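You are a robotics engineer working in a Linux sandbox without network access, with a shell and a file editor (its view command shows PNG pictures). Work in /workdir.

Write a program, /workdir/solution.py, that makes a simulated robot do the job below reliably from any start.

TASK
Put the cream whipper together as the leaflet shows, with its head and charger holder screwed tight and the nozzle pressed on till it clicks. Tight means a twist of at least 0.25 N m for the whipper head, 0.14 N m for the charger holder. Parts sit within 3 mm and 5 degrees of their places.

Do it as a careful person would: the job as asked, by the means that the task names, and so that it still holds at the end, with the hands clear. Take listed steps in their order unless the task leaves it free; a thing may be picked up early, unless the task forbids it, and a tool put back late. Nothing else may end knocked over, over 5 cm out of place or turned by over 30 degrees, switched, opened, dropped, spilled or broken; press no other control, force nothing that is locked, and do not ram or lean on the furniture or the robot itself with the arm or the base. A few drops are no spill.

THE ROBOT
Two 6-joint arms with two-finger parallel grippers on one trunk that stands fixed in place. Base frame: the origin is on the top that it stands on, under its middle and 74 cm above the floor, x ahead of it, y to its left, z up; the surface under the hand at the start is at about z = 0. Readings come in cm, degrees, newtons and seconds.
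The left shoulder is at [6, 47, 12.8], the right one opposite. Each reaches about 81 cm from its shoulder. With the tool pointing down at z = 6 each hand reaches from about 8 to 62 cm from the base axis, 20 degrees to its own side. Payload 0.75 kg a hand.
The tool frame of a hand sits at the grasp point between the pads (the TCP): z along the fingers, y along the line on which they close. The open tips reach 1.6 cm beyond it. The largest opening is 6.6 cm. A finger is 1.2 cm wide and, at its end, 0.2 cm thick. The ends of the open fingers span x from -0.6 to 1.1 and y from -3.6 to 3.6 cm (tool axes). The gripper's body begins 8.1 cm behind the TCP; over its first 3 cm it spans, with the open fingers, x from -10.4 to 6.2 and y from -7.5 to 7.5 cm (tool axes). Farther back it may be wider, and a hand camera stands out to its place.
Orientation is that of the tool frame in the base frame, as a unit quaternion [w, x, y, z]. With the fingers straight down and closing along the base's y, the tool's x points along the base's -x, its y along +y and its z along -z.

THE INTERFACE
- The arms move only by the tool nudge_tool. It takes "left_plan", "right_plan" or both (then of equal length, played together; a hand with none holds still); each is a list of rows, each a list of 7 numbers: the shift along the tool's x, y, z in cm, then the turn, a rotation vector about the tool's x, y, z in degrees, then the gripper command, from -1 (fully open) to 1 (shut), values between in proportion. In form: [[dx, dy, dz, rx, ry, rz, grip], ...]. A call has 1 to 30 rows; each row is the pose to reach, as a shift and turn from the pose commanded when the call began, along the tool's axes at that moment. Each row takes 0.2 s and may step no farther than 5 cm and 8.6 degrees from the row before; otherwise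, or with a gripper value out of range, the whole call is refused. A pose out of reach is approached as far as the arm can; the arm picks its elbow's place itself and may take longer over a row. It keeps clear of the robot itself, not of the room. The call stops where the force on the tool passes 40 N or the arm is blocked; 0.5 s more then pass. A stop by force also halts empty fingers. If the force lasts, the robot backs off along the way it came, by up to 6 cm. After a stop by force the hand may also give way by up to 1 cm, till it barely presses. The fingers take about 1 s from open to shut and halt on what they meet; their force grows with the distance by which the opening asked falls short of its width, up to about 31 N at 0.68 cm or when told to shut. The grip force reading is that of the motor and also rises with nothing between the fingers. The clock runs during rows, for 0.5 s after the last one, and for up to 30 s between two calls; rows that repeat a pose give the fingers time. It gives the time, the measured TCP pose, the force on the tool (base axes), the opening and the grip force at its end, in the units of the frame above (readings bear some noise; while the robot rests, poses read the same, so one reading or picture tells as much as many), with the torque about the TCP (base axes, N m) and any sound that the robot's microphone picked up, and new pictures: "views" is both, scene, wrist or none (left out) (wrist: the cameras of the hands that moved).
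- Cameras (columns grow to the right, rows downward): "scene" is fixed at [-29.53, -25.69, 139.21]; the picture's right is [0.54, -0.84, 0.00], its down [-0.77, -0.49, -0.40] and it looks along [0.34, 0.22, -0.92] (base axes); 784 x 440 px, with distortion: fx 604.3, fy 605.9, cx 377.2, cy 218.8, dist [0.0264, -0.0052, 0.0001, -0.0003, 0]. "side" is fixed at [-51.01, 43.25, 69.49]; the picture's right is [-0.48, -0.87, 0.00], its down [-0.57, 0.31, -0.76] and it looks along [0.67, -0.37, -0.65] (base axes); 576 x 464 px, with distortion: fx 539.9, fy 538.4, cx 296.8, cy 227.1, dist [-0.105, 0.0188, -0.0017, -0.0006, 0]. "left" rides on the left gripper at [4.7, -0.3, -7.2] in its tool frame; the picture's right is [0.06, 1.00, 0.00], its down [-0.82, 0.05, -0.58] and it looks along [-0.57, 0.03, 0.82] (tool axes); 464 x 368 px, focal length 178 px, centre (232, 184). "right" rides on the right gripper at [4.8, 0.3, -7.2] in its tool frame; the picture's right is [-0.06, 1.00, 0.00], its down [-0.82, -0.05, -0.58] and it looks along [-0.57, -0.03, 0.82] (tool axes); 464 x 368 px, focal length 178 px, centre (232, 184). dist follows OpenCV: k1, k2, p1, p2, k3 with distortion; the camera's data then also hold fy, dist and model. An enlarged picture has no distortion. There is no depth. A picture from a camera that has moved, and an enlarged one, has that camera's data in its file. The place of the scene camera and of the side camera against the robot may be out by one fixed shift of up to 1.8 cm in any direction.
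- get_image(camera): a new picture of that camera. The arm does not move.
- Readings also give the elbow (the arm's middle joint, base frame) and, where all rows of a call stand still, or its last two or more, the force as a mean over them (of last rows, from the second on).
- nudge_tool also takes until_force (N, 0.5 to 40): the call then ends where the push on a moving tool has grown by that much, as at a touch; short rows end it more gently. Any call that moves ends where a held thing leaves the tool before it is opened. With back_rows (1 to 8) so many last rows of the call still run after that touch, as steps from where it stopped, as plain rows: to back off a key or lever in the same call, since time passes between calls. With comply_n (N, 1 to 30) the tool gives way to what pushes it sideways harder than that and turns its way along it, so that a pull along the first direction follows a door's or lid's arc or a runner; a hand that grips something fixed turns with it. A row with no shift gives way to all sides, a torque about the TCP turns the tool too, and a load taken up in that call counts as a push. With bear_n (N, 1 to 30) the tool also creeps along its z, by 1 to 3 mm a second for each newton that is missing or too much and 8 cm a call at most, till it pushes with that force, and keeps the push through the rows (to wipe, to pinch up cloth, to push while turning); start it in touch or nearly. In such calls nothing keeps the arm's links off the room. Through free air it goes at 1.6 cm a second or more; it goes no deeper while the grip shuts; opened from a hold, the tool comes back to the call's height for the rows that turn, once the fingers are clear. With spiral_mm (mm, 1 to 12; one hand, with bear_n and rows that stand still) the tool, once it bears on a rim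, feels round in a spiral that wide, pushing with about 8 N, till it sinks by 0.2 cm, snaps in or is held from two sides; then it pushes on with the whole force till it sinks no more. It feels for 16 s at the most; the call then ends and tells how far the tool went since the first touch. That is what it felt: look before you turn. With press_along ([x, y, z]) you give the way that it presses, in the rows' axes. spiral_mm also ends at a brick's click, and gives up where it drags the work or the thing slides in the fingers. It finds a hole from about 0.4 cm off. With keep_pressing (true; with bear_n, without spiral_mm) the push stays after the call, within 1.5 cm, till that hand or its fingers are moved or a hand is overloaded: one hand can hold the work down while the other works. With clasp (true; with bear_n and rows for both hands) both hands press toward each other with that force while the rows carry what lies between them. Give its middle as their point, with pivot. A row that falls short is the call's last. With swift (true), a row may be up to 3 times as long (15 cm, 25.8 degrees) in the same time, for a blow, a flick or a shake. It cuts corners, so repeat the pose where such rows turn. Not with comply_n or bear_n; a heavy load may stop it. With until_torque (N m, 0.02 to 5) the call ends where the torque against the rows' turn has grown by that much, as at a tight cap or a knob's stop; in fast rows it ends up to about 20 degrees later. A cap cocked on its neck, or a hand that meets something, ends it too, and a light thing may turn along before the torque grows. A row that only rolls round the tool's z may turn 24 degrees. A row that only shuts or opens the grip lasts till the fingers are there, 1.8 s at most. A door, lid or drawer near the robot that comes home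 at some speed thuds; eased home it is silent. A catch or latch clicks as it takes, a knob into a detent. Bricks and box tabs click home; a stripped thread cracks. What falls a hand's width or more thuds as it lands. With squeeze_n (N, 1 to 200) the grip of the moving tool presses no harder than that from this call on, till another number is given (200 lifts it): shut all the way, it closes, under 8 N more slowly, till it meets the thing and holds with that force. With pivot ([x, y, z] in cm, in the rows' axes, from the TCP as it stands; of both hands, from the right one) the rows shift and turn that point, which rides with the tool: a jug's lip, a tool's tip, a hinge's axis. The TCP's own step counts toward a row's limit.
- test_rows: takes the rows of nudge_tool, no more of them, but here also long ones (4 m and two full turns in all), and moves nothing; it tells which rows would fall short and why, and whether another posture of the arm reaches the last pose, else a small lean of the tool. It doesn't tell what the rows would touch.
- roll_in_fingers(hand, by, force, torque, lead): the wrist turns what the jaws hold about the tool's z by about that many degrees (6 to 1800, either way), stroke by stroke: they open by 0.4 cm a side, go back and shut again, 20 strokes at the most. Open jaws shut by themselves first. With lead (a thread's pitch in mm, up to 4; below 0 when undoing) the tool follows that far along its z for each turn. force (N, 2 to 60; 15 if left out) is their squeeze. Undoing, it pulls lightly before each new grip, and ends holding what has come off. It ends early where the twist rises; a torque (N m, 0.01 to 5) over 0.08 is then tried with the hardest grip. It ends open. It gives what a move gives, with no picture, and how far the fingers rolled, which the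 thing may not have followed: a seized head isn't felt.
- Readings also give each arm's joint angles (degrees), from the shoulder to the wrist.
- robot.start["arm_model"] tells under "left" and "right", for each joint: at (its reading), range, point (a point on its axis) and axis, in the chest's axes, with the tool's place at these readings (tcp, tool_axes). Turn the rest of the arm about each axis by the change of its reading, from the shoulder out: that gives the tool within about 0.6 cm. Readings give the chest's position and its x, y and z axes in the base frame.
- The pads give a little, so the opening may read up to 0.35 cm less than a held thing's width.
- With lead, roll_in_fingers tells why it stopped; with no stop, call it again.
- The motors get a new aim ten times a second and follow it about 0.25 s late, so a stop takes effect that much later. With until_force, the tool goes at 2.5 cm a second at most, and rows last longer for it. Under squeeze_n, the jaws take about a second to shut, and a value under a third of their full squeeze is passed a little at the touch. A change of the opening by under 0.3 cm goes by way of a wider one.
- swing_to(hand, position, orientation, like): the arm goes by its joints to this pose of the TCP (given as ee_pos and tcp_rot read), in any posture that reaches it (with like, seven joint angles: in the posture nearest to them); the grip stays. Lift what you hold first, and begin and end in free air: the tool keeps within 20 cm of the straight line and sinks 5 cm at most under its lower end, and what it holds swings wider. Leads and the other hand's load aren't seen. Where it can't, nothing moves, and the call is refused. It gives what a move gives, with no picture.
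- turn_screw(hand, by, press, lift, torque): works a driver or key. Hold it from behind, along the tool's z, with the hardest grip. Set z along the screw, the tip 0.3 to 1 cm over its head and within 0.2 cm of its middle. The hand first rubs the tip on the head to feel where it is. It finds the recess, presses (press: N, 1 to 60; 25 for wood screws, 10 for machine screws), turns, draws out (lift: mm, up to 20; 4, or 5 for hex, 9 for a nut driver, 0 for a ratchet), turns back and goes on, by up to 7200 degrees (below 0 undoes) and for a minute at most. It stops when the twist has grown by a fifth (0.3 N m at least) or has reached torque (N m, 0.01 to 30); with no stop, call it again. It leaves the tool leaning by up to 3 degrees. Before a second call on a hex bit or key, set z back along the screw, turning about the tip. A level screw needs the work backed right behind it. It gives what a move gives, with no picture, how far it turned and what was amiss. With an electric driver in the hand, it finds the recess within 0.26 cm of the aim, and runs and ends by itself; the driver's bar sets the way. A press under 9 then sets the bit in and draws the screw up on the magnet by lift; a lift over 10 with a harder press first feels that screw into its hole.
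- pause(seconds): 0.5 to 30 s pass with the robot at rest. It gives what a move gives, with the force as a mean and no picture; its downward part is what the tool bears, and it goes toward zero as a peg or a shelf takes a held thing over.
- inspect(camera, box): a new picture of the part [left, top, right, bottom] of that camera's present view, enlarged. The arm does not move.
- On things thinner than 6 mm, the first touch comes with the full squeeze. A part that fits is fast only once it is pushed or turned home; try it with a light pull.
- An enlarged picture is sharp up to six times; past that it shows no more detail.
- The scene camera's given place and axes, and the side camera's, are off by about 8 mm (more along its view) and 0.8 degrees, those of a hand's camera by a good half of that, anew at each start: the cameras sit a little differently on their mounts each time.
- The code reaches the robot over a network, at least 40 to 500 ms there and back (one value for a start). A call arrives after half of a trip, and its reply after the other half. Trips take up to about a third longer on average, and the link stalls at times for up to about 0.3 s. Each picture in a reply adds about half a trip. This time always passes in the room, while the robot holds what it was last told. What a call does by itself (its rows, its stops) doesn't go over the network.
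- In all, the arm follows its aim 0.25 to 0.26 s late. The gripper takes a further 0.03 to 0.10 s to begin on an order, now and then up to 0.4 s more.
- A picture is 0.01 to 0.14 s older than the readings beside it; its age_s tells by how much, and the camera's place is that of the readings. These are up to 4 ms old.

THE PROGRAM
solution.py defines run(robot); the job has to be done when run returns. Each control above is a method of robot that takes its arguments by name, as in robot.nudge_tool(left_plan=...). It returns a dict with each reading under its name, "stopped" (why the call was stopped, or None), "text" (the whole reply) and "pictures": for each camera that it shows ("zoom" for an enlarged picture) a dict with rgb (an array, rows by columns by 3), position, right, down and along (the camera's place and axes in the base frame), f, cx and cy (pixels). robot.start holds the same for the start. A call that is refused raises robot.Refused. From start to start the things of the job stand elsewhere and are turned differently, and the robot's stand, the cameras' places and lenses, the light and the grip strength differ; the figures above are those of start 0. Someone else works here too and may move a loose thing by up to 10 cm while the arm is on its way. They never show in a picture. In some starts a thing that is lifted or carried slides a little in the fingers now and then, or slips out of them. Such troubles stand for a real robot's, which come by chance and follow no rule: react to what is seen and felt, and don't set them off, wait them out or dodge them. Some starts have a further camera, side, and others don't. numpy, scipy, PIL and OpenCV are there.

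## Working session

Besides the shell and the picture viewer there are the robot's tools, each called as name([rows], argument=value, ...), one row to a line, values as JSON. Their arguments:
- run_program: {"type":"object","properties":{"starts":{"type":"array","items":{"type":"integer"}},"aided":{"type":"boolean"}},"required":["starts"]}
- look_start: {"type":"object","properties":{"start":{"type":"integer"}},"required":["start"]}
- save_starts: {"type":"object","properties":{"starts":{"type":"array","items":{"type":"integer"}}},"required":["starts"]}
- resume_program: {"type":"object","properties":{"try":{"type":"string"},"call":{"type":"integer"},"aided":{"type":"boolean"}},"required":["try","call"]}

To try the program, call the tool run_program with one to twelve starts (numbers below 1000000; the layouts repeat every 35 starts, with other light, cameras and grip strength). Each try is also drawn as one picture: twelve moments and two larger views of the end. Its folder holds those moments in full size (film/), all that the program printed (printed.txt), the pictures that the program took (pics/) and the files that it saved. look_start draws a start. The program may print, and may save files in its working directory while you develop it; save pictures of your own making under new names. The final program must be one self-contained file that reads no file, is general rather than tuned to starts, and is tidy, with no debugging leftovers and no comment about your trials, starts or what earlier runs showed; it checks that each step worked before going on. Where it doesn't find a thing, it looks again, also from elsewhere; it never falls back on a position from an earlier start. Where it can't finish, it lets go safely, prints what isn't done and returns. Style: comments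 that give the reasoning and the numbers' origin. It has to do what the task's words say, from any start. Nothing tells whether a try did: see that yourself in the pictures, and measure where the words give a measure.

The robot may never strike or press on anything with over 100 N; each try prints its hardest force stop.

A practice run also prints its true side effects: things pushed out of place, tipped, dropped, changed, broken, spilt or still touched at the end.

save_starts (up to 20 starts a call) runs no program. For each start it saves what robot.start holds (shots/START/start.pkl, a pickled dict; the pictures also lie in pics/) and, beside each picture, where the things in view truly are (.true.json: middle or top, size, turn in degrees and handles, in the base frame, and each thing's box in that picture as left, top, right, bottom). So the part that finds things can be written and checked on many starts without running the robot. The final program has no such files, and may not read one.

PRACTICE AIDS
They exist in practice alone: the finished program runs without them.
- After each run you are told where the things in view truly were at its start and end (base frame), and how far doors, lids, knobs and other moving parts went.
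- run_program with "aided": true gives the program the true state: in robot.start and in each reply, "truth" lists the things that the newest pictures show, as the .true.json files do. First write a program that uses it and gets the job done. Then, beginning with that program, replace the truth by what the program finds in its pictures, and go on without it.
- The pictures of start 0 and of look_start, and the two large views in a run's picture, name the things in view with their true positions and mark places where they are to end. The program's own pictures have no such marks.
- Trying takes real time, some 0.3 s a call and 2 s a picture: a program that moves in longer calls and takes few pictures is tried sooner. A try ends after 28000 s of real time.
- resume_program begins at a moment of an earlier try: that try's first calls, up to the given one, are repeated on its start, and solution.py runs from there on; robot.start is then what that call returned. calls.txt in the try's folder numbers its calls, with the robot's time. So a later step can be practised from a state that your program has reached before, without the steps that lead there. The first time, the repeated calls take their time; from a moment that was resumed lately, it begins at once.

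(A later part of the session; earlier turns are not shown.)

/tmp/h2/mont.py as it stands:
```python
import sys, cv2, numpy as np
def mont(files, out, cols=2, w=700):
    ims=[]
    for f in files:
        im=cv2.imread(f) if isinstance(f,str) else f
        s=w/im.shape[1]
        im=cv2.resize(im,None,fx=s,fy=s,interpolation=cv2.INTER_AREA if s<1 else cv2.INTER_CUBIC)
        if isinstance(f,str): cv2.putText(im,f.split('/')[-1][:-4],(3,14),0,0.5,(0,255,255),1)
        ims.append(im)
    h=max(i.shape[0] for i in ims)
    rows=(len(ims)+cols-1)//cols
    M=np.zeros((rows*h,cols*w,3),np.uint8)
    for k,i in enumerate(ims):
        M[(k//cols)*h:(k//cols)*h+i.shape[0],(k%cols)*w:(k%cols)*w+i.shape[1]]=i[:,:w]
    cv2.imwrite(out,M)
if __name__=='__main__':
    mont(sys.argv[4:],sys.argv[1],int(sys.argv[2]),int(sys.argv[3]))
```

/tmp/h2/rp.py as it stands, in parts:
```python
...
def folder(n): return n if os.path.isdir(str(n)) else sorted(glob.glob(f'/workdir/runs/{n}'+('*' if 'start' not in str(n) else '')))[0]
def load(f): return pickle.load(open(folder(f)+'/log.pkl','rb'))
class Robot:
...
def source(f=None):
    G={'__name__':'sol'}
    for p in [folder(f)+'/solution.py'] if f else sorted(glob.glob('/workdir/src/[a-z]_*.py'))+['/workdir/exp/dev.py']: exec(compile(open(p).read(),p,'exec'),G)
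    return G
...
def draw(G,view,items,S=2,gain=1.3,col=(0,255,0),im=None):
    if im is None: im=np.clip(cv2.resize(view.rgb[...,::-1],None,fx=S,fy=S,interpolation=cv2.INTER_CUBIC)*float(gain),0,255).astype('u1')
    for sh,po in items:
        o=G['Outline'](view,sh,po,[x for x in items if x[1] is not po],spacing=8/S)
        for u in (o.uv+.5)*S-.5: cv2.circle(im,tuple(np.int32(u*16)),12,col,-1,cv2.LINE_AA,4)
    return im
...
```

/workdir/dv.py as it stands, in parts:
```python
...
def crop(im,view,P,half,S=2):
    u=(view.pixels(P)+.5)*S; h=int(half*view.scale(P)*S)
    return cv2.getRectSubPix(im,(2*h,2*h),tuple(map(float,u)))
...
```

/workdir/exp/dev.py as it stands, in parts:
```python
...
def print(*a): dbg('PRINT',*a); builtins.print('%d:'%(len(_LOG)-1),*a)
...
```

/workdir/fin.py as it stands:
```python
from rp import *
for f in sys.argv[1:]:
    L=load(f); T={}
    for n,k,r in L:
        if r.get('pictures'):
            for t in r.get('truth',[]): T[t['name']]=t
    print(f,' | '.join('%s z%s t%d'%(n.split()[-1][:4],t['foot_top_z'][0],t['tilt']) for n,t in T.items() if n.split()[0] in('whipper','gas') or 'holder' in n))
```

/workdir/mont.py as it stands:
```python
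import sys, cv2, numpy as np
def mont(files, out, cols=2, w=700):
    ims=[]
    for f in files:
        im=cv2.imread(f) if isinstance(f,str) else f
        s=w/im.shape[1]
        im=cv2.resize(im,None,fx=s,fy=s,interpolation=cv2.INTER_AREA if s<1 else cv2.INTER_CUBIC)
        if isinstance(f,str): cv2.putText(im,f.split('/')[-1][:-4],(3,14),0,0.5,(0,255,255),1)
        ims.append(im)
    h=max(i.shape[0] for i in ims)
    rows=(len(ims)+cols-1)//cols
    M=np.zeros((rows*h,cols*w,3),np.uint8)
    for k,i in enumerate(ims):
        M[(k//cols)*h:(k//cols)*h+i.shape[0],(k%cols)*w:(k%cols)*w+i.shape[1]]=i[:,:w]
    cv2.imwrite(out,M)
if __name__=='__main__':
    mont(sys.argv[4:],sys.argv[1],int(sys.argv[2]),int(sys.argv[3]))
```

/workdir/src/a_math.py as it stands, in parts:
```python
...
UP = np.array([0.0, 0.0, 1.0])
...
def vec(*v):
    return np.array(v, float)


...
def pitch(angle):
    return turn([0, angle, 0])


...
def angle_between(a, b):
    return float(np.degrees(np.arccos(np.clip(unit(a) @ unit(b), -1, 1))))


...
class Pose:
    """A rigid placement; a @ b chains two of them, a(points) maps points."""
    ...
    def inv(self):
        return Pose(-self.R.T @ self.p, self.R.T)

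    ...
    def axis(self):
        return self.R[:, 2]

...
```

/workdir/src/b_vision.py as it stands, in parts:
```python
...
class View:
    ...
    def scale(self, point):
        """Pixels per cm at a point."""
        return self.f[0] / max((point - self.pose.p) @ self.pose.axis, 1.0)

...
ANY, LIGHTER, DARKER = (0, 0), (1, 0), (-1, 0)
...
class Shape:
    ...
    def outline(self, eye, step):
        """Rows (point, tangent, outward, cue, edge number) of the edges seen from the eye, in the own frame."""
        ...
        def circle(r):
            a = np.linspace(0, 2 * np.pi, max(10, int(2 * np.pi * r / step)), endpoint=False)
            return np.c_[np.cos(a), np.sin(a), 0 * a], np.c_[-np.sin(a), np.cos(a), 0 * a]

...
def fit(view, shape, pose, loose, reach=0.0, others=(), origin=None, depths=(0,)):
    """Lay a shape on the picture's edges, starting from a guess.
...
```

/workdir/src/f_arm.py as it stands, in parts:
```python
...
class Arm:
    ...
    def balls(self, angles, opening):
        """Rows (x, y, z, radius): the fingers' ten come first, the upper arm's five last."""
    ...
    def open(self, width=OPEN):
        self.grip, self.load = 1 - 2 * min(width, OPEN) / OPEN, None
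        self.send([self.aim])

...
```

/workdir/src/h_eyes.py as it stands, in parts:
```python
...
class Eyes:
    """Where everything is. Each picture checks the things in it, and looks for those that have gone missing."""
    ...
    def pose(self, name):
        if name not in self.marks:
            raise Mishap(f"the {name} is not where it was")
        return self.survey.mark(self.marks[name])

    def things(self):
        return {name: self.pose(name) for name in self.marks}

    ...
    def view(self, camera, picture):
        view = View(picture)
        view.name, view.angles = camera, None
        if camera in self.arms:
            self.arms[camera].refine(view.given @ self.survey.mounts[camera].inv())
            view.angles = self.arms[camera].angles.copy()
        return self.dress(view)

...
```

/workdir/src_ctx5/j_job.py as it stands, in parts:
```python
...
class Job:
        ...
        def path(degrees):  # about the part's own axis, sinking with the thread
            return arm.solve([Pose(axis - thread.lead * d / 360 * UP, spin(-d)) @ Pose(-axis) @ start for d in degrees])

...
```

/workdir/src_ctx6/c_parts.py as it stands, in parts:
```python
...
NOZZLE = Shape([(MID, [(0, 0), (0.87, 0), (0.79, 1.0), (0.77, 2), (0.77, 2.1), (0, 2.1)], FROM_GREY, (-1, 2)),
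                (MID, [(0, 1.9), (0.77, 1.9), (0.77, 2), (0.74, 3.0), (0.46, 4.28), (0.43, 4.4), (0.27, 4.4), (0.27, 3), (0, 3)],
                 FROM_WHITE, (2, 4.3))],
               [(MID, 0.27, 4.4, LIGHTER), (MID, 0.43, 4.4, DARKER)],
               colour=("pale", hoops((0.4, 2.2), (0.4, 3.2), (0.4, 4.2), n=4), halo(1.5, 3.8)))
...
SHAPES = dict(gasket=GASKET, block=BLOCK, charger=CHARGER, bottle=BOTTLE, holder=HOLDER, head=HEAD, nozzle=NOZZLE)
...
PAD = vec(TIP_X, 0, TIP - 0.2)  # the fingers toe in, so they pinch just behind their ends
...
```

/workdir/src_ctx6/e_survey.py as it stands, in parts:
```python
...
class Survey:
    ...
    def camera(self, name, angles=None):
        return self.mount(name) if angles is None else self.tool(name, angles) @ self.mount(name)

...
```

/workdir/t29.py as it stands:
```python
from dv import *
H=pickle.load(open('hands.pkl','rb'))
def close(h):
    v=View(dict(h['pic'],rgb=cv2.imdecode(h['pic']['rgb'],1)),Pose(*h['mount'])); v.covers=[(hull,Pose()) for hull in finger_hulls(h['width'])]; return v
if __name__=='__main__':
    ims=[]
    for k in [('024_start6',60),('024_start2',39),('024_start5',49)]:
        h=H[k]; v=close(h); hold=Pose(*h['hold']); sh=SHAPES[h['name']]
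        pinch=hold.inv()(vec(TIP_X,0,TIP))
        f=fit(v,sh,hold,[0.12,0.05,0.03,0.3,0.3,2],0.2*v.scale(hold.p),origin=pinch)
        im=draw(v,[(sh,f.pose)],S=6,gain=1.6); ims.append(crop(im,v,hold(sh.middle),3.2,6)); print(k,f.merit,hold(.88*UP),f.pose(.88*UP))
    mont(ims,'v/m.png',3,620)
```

```bash
cd /workdir; cat > t39.py <<'E'
from t29 import *
import copy
for s in NOZZLE,:
    s.solids=[(c,p,ANY,sp) for c,p,cue,sp in s.solids]
keys=sorted(H); last=None
for k in keys:
    h=H[k]; n=h['name']
    if not h['true'] or k[0]<'024': continue
    if last is None or last[0]!=(k[0],n): last=((k[0],n),Pose(*h['hold']),0)
    anchor=last[1]; idx=last[2]; last=(last[0],anchor,idx+1)
    if idx>4: continue
    v=close(h); sh=SHAPES[n]; T=Pose(*h['tool'])
    def err(p):
        P=T@p; e=T.R.T@(P(sh.middle+(vec(0,.65,0) if n=='head' else 0))-h['true']['centre']-h['off'])
        return np.r_[e,angle_between(P.axis,UP)].round(2)
    f=fit(v,sh,anchor,[0.12,0.005,0.03,0.03,0.3,2],0.2*v.scale(anchor(sh.middle)),origin=anchor.inv()(PAD))
    if f.all_round>0.42 and n!='nozzle': continue
    G=[Pose(PAD,pitch(sw))@Pose(-PAD)@anchor@Pose(-sl*UP) for sl in np.arange(0,sh.height-anchor.inv()(PAD)[2]+.1,.45) for sw in range(-24,25,12)]
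    g=max([fit(v,sh,p,[0.15,0.005,0.25,0.03,5,4],0.3*v.scale(p(sh.middle)),origin=p.inv()(PAD)) for p in G],key=lambda f:f.all_round)
    print(k[0][1:3],k[0][9:],k[1],n[:4],'lean%3.0f'%-np.degrees(np.arcsin(anchor.axis[0])),'t',h['true']['tilt'],'%.2f'%f.all_round,err(f.pose),'| %.2f'%g.all_round,err(g.pose),'sl %.2f sw %.0f'%(g.pose.inv()(PAD)[2]-f.pose.inv()(PAD)[2],angle_between(f.pose.axis,g.pose.axis)))
E
python3 t39.py
```

```text
24 2 84 head lean 30 t 2 0.32 [-0.07  0.07  0.06  1.93] | 0.32 [-0.07  0.07  0.05  1.82] sl -0.01 sw 0
24 2 87 head lean 30 t 1 0.35 [-0.08 -0.06  0.04  1.81] | 0.35 [-0.08 -0.06  0.03  1.98] sl -0.01 sw 0
24 2 89 head lean 30 t 0 0.36 [-0.15 -0.04  0.03  1.05] | 0.36 [-0.17 -0.04  0.04  1.09] sl 0.00 sw 0
24 5 78 head lean 15 t 0 0.06 [-0.45 -0.1  -1.9   0.39] | 0.51 [-0.01 -0.09 -0.04  0.7 ] sl 1.91 sw 0
24 5 83 head lean 15 t 11 0.06 [-0.79 -0.06 -2.21  1.03] | 0.40 [-0.07 -0.08  0.05  9.38] sl 2.27 sw 9
24 5 87 head lean 15 t 10 0.10 [-0.77 -0.11 -2.22  1.02] | 0.41 [-0.06 -0.14  0.03  8.56] sl 2.26 sw 9
24 5 91 head lean 15 t 10 0.10 [-0.76 -0.04 -2.25  0.99] | 0.41 [-0.03 -0.07  0.    8.73] sl 2.26 sw 9
24 5 95 head lean 15 t 10 0.10 [-0.71 -0.06 -2.23  1.03] | 0.41 [ 0.02 -0.09  0.02  9.01] sl 2.27 sw 9
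26 12 57 gask lean 30 t 0 0.40 [0.04 0.01 0.03 1.47] | 0.53 [-0.07  0.02  0.26  3.29] sl 0.15 sw 2
26 12 96 head lean  0 t 1 0.41 [ 0.03  0.03 -0.01  1.19] | 0.46 [ 0.01  0.03 -0.04  1.84] sl -0.03 sw 1
26 12 100 head lean  0 t 0 0.37 [-0.03  0.01  0.06  0.73] | 0.47 [-0.03  0.    0.02  1.35] sl -0.05 sw 1
26 12 103 head lean  0 t 1 0.30 [ 0.02 -0.01  0.07  0.64] | 0.37 [ 0.03 -0.01  0.02  0.73] sl -0.06 sw 1
26 12 261 char lean  0 t 0 0.08 [ 0.34  0.15 -1.36  0.96] | 0.55 [ 0.11  0.1  -0.04  0.2 ] sl 1.32 sw 1
26 2 33 bott lean 15 t 1 0.27 [-0.06 -0.09  0.11  0.58] | 0.36 [-0.08 -0.09 -0.11  0.47] sl -0.22 sw 0
26 2 90 head lean 15 t 1 0.42 [-0.08  0.06 -0.05  0.54] | 0.43 [-0.06  0.06 -0.1   0.63] sl -0.04 sw 0
26 2 408 nozz lean 15 t 0 0.46 [-0.01 -0.06 -0.03  0.64] | 0.48 [ 0.07 -0.06 -0.21  1.25] sl -0.16 sw 1
26 2 411 nozz lean 15 t 1 0.50 [ 0.06 -0.05 -0.06  0.68] | 0.56 [ 0.21 -0.05 -0.4   2.43] sl -0.30 sw 3
26 2 413 nozz lean 15 t 0 0.53 [0.08 0.   0.02 0.54] | 0.59 [ 0.22  0.   -0.3   3.4 ] sl -0.28 sw 3
26 5 61 head lean 15 t 0 0.34 [-0.03 -0.09 -0.05  0.05] | 0.35 [-0.03 -0.09 -0.05  0.14] sl 0.00 sw 0
26 5 65 head lean 15 t 1 0.39 [-0.02 -0.07 -0.06  0.4 ] | 0.40 [-0.02 -0.07 -0.08  0.62] sl -0.01 sw 1
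26 5 69 head lean 15 t 1 0.37 [-0.02 -0.07  0.01  0.26] | 0.37 [-0.03 -0.07  0.02  0.22] sl 0.01 sw 0
26 5 448 nozz lean-15 t 0 0.29 [ 0.08 -0.    0.04  0.28] | 0.34 [-0.07 -0.01  0.39  1.51] sl 0.38 sw 1
26 5 451 nozz lean-15 t 1 0.48 [-0.07 -0.05  0.01  0.27] | 0.51 [-0.21 -0.06  0.32  0.27] sl 0.33 sw 1
26 5 453 nozz lean-15 t 0 0.58 [-0.01  0.05 -0.05  0.48] | 0.59 [-0.17  0.05  0.29  0.55] sl 0.37 sw 1
27 0 150 head lean 30 t 2 0.30 [-0.02 -0.05  0.02  0.76] | 0.31 [-0.01 -0.05  0.    0.33] sl -0.02 sw 0
27 0 155 head lean 30 t 3 0.23 [ 0.01  0.02 -0.44  1.39] | 0.39 [-0.03  0.04 -0.04  1.14] sl 0.35 sw 3
27 0 159 head lean 30 t 4 0.16 [-0.21  0.01 -0.47  0.54] | 0.38 [-0.1   0.02 -0.03  3.34] sl 0.46 sw 3
27 0 173 head lean 30 t 3 0.20 [ 0.01 -0.15 -0.44  1.01] | 0.38 [-0.02 -0.13 -0.03  1.88] sl 0.35 sw 1
27 0 176 head lean 30 t 3 0.18 [-0.22 -0.12 -0.55  1.62] | 0.40 [-0.04 -0.1  -0.08  1.76] sl 0.51 sw 1
27 0 371 char lean -0 t 1 0.27 [-0.08 -0.04  0.06  0.65] | 0.31 [ 0.08 -0.04 -0.22  1.95] sl -0.28 sw 1
27 0 374 char lean -0 t 0 0.26 [-0.04 -0.03  0.02  0.35] | 0.38 [ 0.54 -0.04 -0.2  10.82] sl -0.13 sw 11
27 0 555 nozz lean-30 t 0 0.43 [ 0.05 -0.02 -0.25  0.6 ] | 0.59 [-0.23 -0.11  0.25  4.61] sl 0.57 sw 4
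27 0 559 nozz lean-30 t 2 0.41 [ 0.07  0.02 -0.35  1.6 ] | 0.67 [-0.32 -0.    0.35  1.  ] sl 0.79 sw 2
27 0 563 nozz lean-30 t 1 0.55 [ 0.03  0.   -0.42  1.65] | 0.67 [-0.44 -0.11  0.13  6.92] sl 0.71 sw 7
27 0 571 nozz lean-30 t 7 0.28 [ 0.14  0.03 -0.27  2.51] | 0.66 [-0.13 -0.    0.11  7.69] sl 0.44 sw 9
27 0 573 nozz lean-30 t 7 0.26 [ 0.14 -0.04 -0.27  4.77] | 0.66 [-0.02 -0.05 -0.02  6.88] sl 0.27 sw 7
27 1 237 char lean-30 t 1 0.39 [-0.08  0.22 -0.14  1.35] | 0.64 [0.29 0.18 0.01 9.6 ] sl -0.02 sw 10
27 1 414 nozz lean 30 t 1 0.68 [ 0.09 -0.19 -0.01  0.53] | 0.68 [ 0.09 -0.19  0.01  0.87] sl 0.01 sw 0
27 1 435 nozz lean 30 t 1 0.63 [-0.25  0.04  0.13  2.59] | 0.65 [-0.22  0.04  0.06  2.57] sl -0.05 sw 0
27 1 437 nozz lean 30 t 0 0.63 [-0.09 -0.    0.08  0.36] | 0.65 [-0.01 -0.   -0.08  1.26] sl -0.11 sw 1
27 10 258 char lean  0 t 2 0.29 [ 0.11 -0.15 -0.03  1.42] | 0.55 [ 0.23 -0.16 -0.07  1.49] sl -0.04 sw 2
27 10 410 nozz lean 15 t 0 0.48 [-0.13 -0.01  0.06  0.19] | 0.49 [-0.18 -0.02  0.17  0.66] sl 0.09 sw 1
27 10 413 nozz lean 15 t 1 0.71 [-0.06  0.04  0.05  0.52] | 0.72 [-0.06  0.04  0.05  0.55] sl -0.00 sw 0
27 10 415 nozz lean 15 t 1 0.70 [-0.08  0.03  0.01  0.51] | 0.71 [-0.09  0.02  0.02  0.79] sl 0.00 sw 0
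27 11 85 head lean 15 t 0 0.35 [-0.06  0.03 -0.08  0.23] | 0.36 [-0.05  0.03 -0.09  1.1 ] sl -0.02 sw 1
27 11 433 nozz lean 15 t 0 0.43 [ 0.06 -0.06 -0.06  0.54] | 0.45 [-0.03 -0.05  0.14  1.83] sl 0.17 sw 1
27 11 451 nozz lean 15 t 1 0.58 [ 0.06  0.05 -0.08  1.06] | 0.61 [ 0.24  0.06 -0.2   3.73] sl -0.06 sw 3
27 11 453 nozz lean 15 t 3 0.48 [ 0.07  0.01 -0.14  2.48] | 0.51 [ 0.18  0.01 -0.38  3.42] sl -0.21 sw 2
27 11 461 nozz lean 15 t 8 0.35 [-0.01  0.06 -0.06  1.93] | 0.54 [ 0.3   0.06 -0.33  4.33] sl -0.16 sw 5
27 11 464 nozz lean 15 t 8 0.35 [-0.02 -0.04 -0.02  2.08] | 0.53 [ 0.31 -0.03 -0.31  5.15] sl -0.17 sw 5
27 17 74 head lean -0 t 1 0.36 [-0.02 -0.09  0.03  0.5 ] | 0.47 [-0.04 -0.09  0.01  1.78] sl -0.00 sw 2
27 17 76 head lean -0 t 1 0.38 [-0.06 -0.03  0.01  0.5 ] | 0.47 [-0.07 -0.03 -0.02  1.62] sl -0.01 sw 2
27 17 234 char lean -0 t 0 0.20 [-0.02 -0.07  0.06  0.93] | 0.42 [ 0.06 -0.1   0.48 11.21] sl 0.41 sw 11
27 17 237 char lean -0 t 1 0.40 [-0.01 -0.05  0.01  0.54] | 0.41 [ 0.03 -0.05 -0.04  0.51] sl -0.05 sw 0
27 17 420 nozz lean-15 t 0 0.53 [ 0.14 -0.06  0.1   0.11] | 0.61 [-0.07 -0.05  0.48  1.18] sl 0.41 sw 1
27 17 424 nozz lean-15 t 1 0.53 [-0.05  0.04  0.08  1.42] | 0.59 [-0.24  0.05  0.42  0.7 ] sl 0.38 sw 1
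27 17 426 nozz lean-15 t 0 0.72 [-0.11  0.11 -0.01  0.35] | 0.74 [-0.22  0.12  0.19  0.18] sl 0.22 sw 0
27 19 33 bott lean  0 t 0 0.20 [-0.06 -0.03 -0.01  0.28] | 0.37 [-0.07 -0.02  0.19  0.43] sl 0.20 sw 0
27 19 226 char lean  0 t 1 0.11 [ 0.03 -0.02  0.02  0.67] | 0.25 [ 0.73  0.01  0.21 25.88] sl 0.37 sw 26
27 19 229 char lean  0 t 1 0.33 [0.04 0.05 0.04 0.43] | 0.37 [-0.09  0.05  0.26  0.7 ] sl 0.22 sw 1
27 19 257 hold lean  0 t 0 0.33 [ 0.05 -0.08 -0.    0.65] | 0.44 [ 0.09 -0.08 -0.12  2.51] sl -0.12 sw 2
27 19 259 hold lean  0 t 1 0.36 [ 0.04 -0.08 -0.02  0.48] | 0.41 [ 0.07 -0.08 -0.14  1.79] sl -0.12 sw 2
27 19 389 nozz lean-15 t 1 0.51 [-0.12  0.21  0.01  0.23] | 0.53 [-0.22  0.21  0.21  0.73] sl 0.22 sw 1
```

```bash
cd /workdir; cat > t36.py <<'E'
from t29 import *
ims=[]
for k in [('027_start19',226),('027_start19',229),('027_start17',234),('027_start0',371),('027_start10',258),('027_start1',237)]:
    h=H[k]; v=close(h); hold=Pose(*h['hold']); sh=SHAPES[h['name']]
    f=fit(v,sh,hold,[0.12,0.005,0.03,0.03,0.3,2],0.2*v.scale(hold.p),origin=hold.inv()(PAD))
    ims.append(crop(draw(v,[],S=5,gain=1.5),v,hold(sh.middle+UP),3.6,5))
    im=draw(v,[],S=5,gain=1.5)
    for u,t in zip((f.outline.uv+.5)*5-.5,f.trust): cv2.circle(im,tuple(np.int32(u*16)),24,(0,int(255*t),int(255*(1-t))),-1,cv2.LINE_AA,4)
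    ims.append(crop(im,v,hold(sh.middle+UP),3.6,5))
mont(ims,'v/m.png',4,400)
E
python3 t36.py
```

```text
(no output)
```

View /workdir/v/m.png

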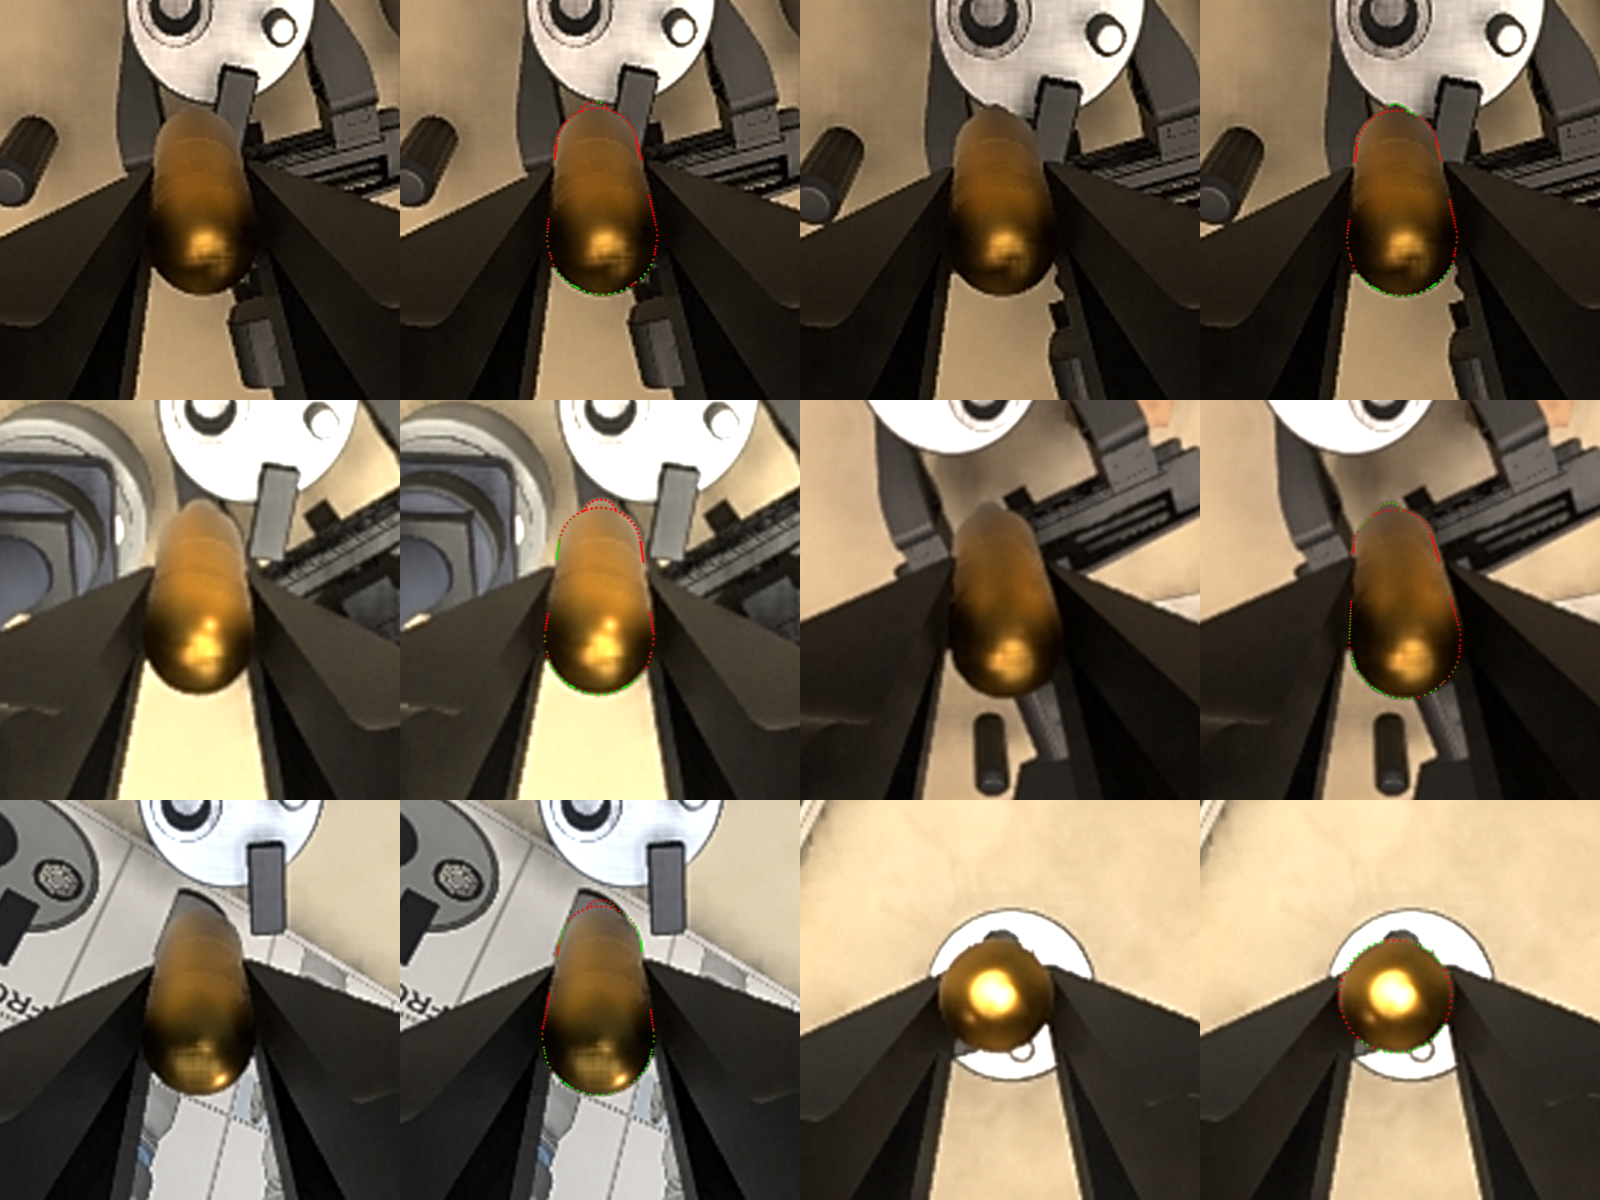

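```bash
cd /workdir; cat > t40.py <<'E'
from t29 import *
import copy
def anyc(s):
    s=copy.copy(s); s.solids=[(c,p,cue if cue is None else ANY,sp) for c,p,cue,sp in s.solids]; return s
keys=sorted(H); last=None
def groups(f):
    d=f.outline.normal[:,1]; return np.array([f.trust[g].mean() if g.any() else np.nan for g in (d<-.6,abs(d)<=.6,d>.6)])
for k in keys:
    h=H[k]; n=h['name']
    if not h['true'] or k[0]<'024': continue
    if last is None or last[0]!=(k[0],n): last=((k[0],n),Pose(*h['hold']),0)
    anchor=last[1]; idx=last[2]; last=(last[0],anchor,idx+1)
    if idx>3: continue
    v=close(h); T=Pose(*h['tool']); o=''; show=False
    for sh in SHAPES[n],anyc(SHAPES[n]):
        def err(p):
            P=T@p; e=T.R.T@(P(sh.middle+(vec(0,.65,0) if n=='head' else 0))-h['true']['centre']-h['off'])
            return e[[0,2]].round(2)
        f=fit(v,sh,anchor,[0.12,0.005,0.03,0.03,0.3,2],0.2*v.scale(anchor(sh.middle)),origin=anchor.inv()(PAD))
        show|=f.all_round<0.33
        if not show: break
        G=[Pose(PAD,pitch(sw))@Pose(-PAD)@anchor@Pose(-sl*UP) for sl in np.arange(0,sh.height-anchor.inv()(PAD)[2]+.1,.45) for sw in range(-24,25,12)]
        g=max([fit(v,sh,p,[0.15,0.005,0.25,0.03,5,4],0.3*v.scale(p(sh.middle)),origin=p.inv()(PAD)) for p in G],key=lambda f:f.all_round)
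        o+=' | %.2f %s %s > %.2f sl%5.2f sw%2.0f'%(f.all_round,groups(f).round(1),err(f.pose),g.all_round,g.pose.inv()(PAD)[2]-f.pose.inv()(PAD)[2],angle_between(f.pose.axis,g.pose.axis))
    if show: print(k[0][1:3],k[0][9:],k[1],n[:4],o)
E
python3 t40.py
```

```text
24 2 84 head  | 0.32 [0.6 0.3 0.2] [-0.07  0.06] > 0.32 sl-0.01 sw 0 | 0.32 [0.6 0.3 0.2] [-0.07  0.06] > 0.32 sl-0.01 sw 0
24 5 78 head  | 0.06 [0.1 0.1 0. ] [-0.45 -1.9 ] > 0.51 sl 1.91 sw 0 | 0.06 [0.1 0.1 0. ] [-0.45 -1.9 ] > 0.51 sl 1.91 sw 0
24 5 83 head  | 0.06 [0.1 0.1 0. ] [-0.79 -2.21] > 0.40 sl 2.27 sw 9 | 0.06 [0.1 0.1 0. ] [-0.79 -2.21] > 0.40 sl 2.27 sw 9
24 5 87 head  | 0.10 [0.1 0.1 0.1] [-0.77 -2.22] > 0.41 sl 2.26 sw 9 | 0.10 [0.1 0.1 0.1] [-0.77 -2.22] > 0.41 sl 2.26 sw 9
24 5 91 head  | 0.10 [0.1 0.1 0.1] [-0.76 -2.25] > 0.41 sl 2.26 sw 9 | 0.10 [0.1 0.1 0.1] [-0.76 -2.25] > 0.41 sl 2.26 sw 9
26 12 103 head  | 0.30 [0.5 0.3 0.2] [0.02 0.07] > 0.37 sl-0.06 sw 1 | 0.30 [0.5 0.3 0.2] [0.02 0.07] > 0.37 sl-0.06 sw 1
26 12 261 char  | 0.08 [0.1 0.2 0. ] [ 0.34 -1.36] > 0.55 sl 1.32 sw 1 | 0.14 [0.5 0.3 0. ] [ 0.37 -1.34] > 0.69 sl 1.39 sw 1
26 2 33 bott  | 0.27 [0.6 0.4 0.1] [-0.06  0.11] > 0.36 sl-0.22 sw 0 | 0.27 [0.6 0.4 0.1] [-0.06  0.11] > 0.36 sl-0.22 sw 0
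26 5 448 nozz  | 0.24 [0.2 0.3 0.3] [0.1  0.03] > 0.28 sl 0.56 sw 2 | 0.29 [0.2 0.4 0.3] [0.08 0.04] > 0.34 sl 0.38 sw 1
27 0 150 head  | 0.30 [0.4 0.2 0.3] [-0.02  0.02] > 0.31 sl-0.02 sw 0 | 0.30 [0.4 0.2 0.3] [-0.02  0.02] > 0.31 sl-0.02 sw 0
27 0 155 head  | 0.23 [0.4 0.2 0.2] [ 0.01 -0.44] > 0.39 sl 0.35 sw 3 | 0.23 [0.4 0.2 0.2] [ 0.01 -0.44] > 0.39 sl 0.35 sw 3
27 0 159 head  | 0.16 [0.1 0.3 0.2] [-0.21 -0.47] > 0.38 sl 0.46 sw 3 | 0.16 [0.1 0.3 0.2] [-0.21 -0.47] > 0.38 sl 0.46 sw 3
27 0 173 head  | 0.20 [0.3 0.1 0.3] [ 0.01 -0.44] > 0.38 sl 0.35 sw 1 | 0.20 [0.3 0.1 0.3] [ 0.01 -0.44] > 0.38 sl 0.35 sw 1
27 0 371 char  | 0.27 [0.3 0.1 0.5] [-0.08  0.06] > 0.31 sl-0.28 sw 1 | 0.40 [0.3 0.4 0.5] [ 0.05 -0.05] > 0.65 sl-0.31 sw 2
27 0 374 char  | 0.26 [0.2 0.2 0.5] [-0.04  0.02] > 0.38 sl-0.13 sw11 | 0.39 [0.3 0.4 0.5] [ 0.07 -0.08] > 0.53 sl-0.28 sw 2
27 0 559 nozz  | 0.29 [0.4 0.5 0.1] [ 0.02 -0.37] > 0.49 sl 0.63 sw13 | 0.41 [0.3 0.4 0.5] [ 0.07 -0.35] > 0.67 sl 0.79 sw 2
27 0 571 nozz  | 0.18 [0.2 0.2 0.2] [ 0.36 -0.25] > 0.47 sl 0.59 sw11 | 0.28 [0.4 0.3 0.2] [ 0.14 -0.27] > 0.66 sl 0.44 sw 9
27 10 258 char  | 0.29 [0.1 0.3 0.8] [ 0.11 -0.03] > 0.55 sl-0.04 sw 2 | 0.55 [0.4 0.5 0.8] [ 0.11 -0.04] > 0.63 sl-0.11 sw 2
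27 11 461 nozz  | 0.28 [0.1 0.3 0.6] [-0.03 -0.03] > 0.32 sl-0.06 sw 6 | 0.35 [0.1 0.5 0.6] [-0.01 -0.06] > 0.54 sl-0.16 sw 5
27 17 234 char  | 0.20 [0.  0.2 1. ] [-0.02  0.06] > 0.42 sl 0.41 sw11 | 0.61 [0.5 0.4 1. ] [0.04 0.01] > 0.67 sl-0.22 sw 1
27 19 33 bott  | 0.20 [0.6 0.4 0. ] [-0.06 -0.01] > 0.37 sl 0.20 sw 0 | 0.20 [0.6 0.4 0. ] [-0.06 -0.01] > 0.37 sl 0.20 sw 0
27 19 226 char  | 0.11 [0.  0.1 0.8] [0.03 0.02] > 0.25 sl 0.37 sw26 | 0.49 [0.4 0.3 0.8] [ 0.08 -0.01] > 0.50 sl-0.12 sw 0
27 19 229 char  | 0.33 [0.4 0.1 1. ] [0.04 0.04] > 0.37 sl 0.22 sw 1 | 0.53 [0.5 0.3 1. ] [0.07 0.02] > 0.63 sl-0.21 sw 1
```

```bash
cd /workdir; cat > sights.py <<'E'
"""collect all Eyes.update calls of aided runs -> sights/RUN.pkl : call -> dict(pic, camera pose, marks, built, truth, tool, width, load)"""
from rp import *
os.makedirs('/workdir/sights',exist_ok=True)
for f in sys.argv[1:]:
    out={}; G=source(f); L=load(f); G['_ST']['replay']=1; G['print']=lambda *a:None
    E=G['Eyes']; up=E.update; pk=lambda p:(p.p.copy(),p.R.copy())
    def spy(self,view,*a,**k):
        i=len(G['_LOG'])-1; before={n:pk(p) for n,p in self.things().items()}
        r=up(self,view,*a,**k)
        if i and L[i][2]['pictures']:
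            arms={h:dict(tool=pk(x.tool),width=x.width,load=x.load,hold=x.load and pk(x.hold),balls=x.balls(x.angles,x.width)) for h,x in self.arms.items()}
            out[i]=dict(pic=next(iter(L[i][2]['pictures'].values())),name=view.name,pose=pk(self.survey.camera(view.name,view.angles)),before=before,marks={n:pk(p) for n,p in self.things().items()},built=dict(self.built),true=dict(G['_T']),arms=arms,seen={n:x.merit for n,x in r.items()},leaflet=self.leaflet and pk(self.leaflet.pose))
        return r
    E.update=spy
    try: G['_run'](G['_Spy'](Robot(L,int(os.environ.get('UPTO',10**9)),None)))
    except BaseException as e: print(f,'end',repr(e)[:80])
    pickle.dump(out,open('/workdir/sights/%s.pkl'%os.path.basename(folder(f)),'wb')); print(f,len(out))
E
(python3 sights.py 026_start2 026_start6 027_start1 027_start17 027_start0 > /tmp/s1.txt 2>&1 &) ; (python3 sights.py 026_start5 026_start12 027_start10 027_start19 027_start11 > /tmp/s2.txt 2>&1 &)
sleep 1; echo started
```

```text
started
```

```bash
cd /workdir && ls && wc -l src/*.py && cat /tmp/s1.txt /tmp/s2.txt | tail -20 && ls -la sights; ps aux | grep python | head
```

```text
__pycache__
cal6.pkl
cams.pkl
dt.sh
dv.py
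exp
fin.py
hands.pkl
hands.py
mk.sh
mont.py
pics
rp.py
runs
shots
sights
sights.py
solution.py
src
src_ctx5
src_ctx6
start0
t1.py
t10.py
t11.py
t12.py
t13.py
t14.py
t15.py
t16.py
t17.py
t18.py
t19.py
t2.py
t20.py
t21.py
t22.py
t23.py
t24.py
t25.py
t26.py
t27.py
t28.py
t29.py
t3.py
t30.py
t31.py
t32.py
t33.py
t34.py
t35.py
t36.py
t37.py
t38.py
t39.py
t4.py
t40.py
t5.py
t6.py
t7.py
t8.py
t9.py
tr.py
v
    91 src/a_math.py
   380 src/b_vision.py
   139 src/c_parts.py
    47 src/d_kin.py
   134 src/e_survey.py
   285 src/f_arm.py
    69 src/g_find.py
   259 src/h_eyes.py
   219 src/i_plan.py
   392 src/j_job.py
    21 src/z_run.py
  2036 total
total 20504
drwxr-xr-x  2 agent agent     4096 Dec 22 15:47 .
drwxr-xr-x 13 agent agent     4096 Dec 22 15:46 ..
-rw-r--r--  1 agent agent 11279296 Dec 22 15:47 026_start2.pkl
-rw-r--r--  1 agent agent  9707039 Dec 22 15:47 026_start5.pkl
agent     3008  0.0  0.0   4320  2676 ?        S    15:48   0:00 grep python
```

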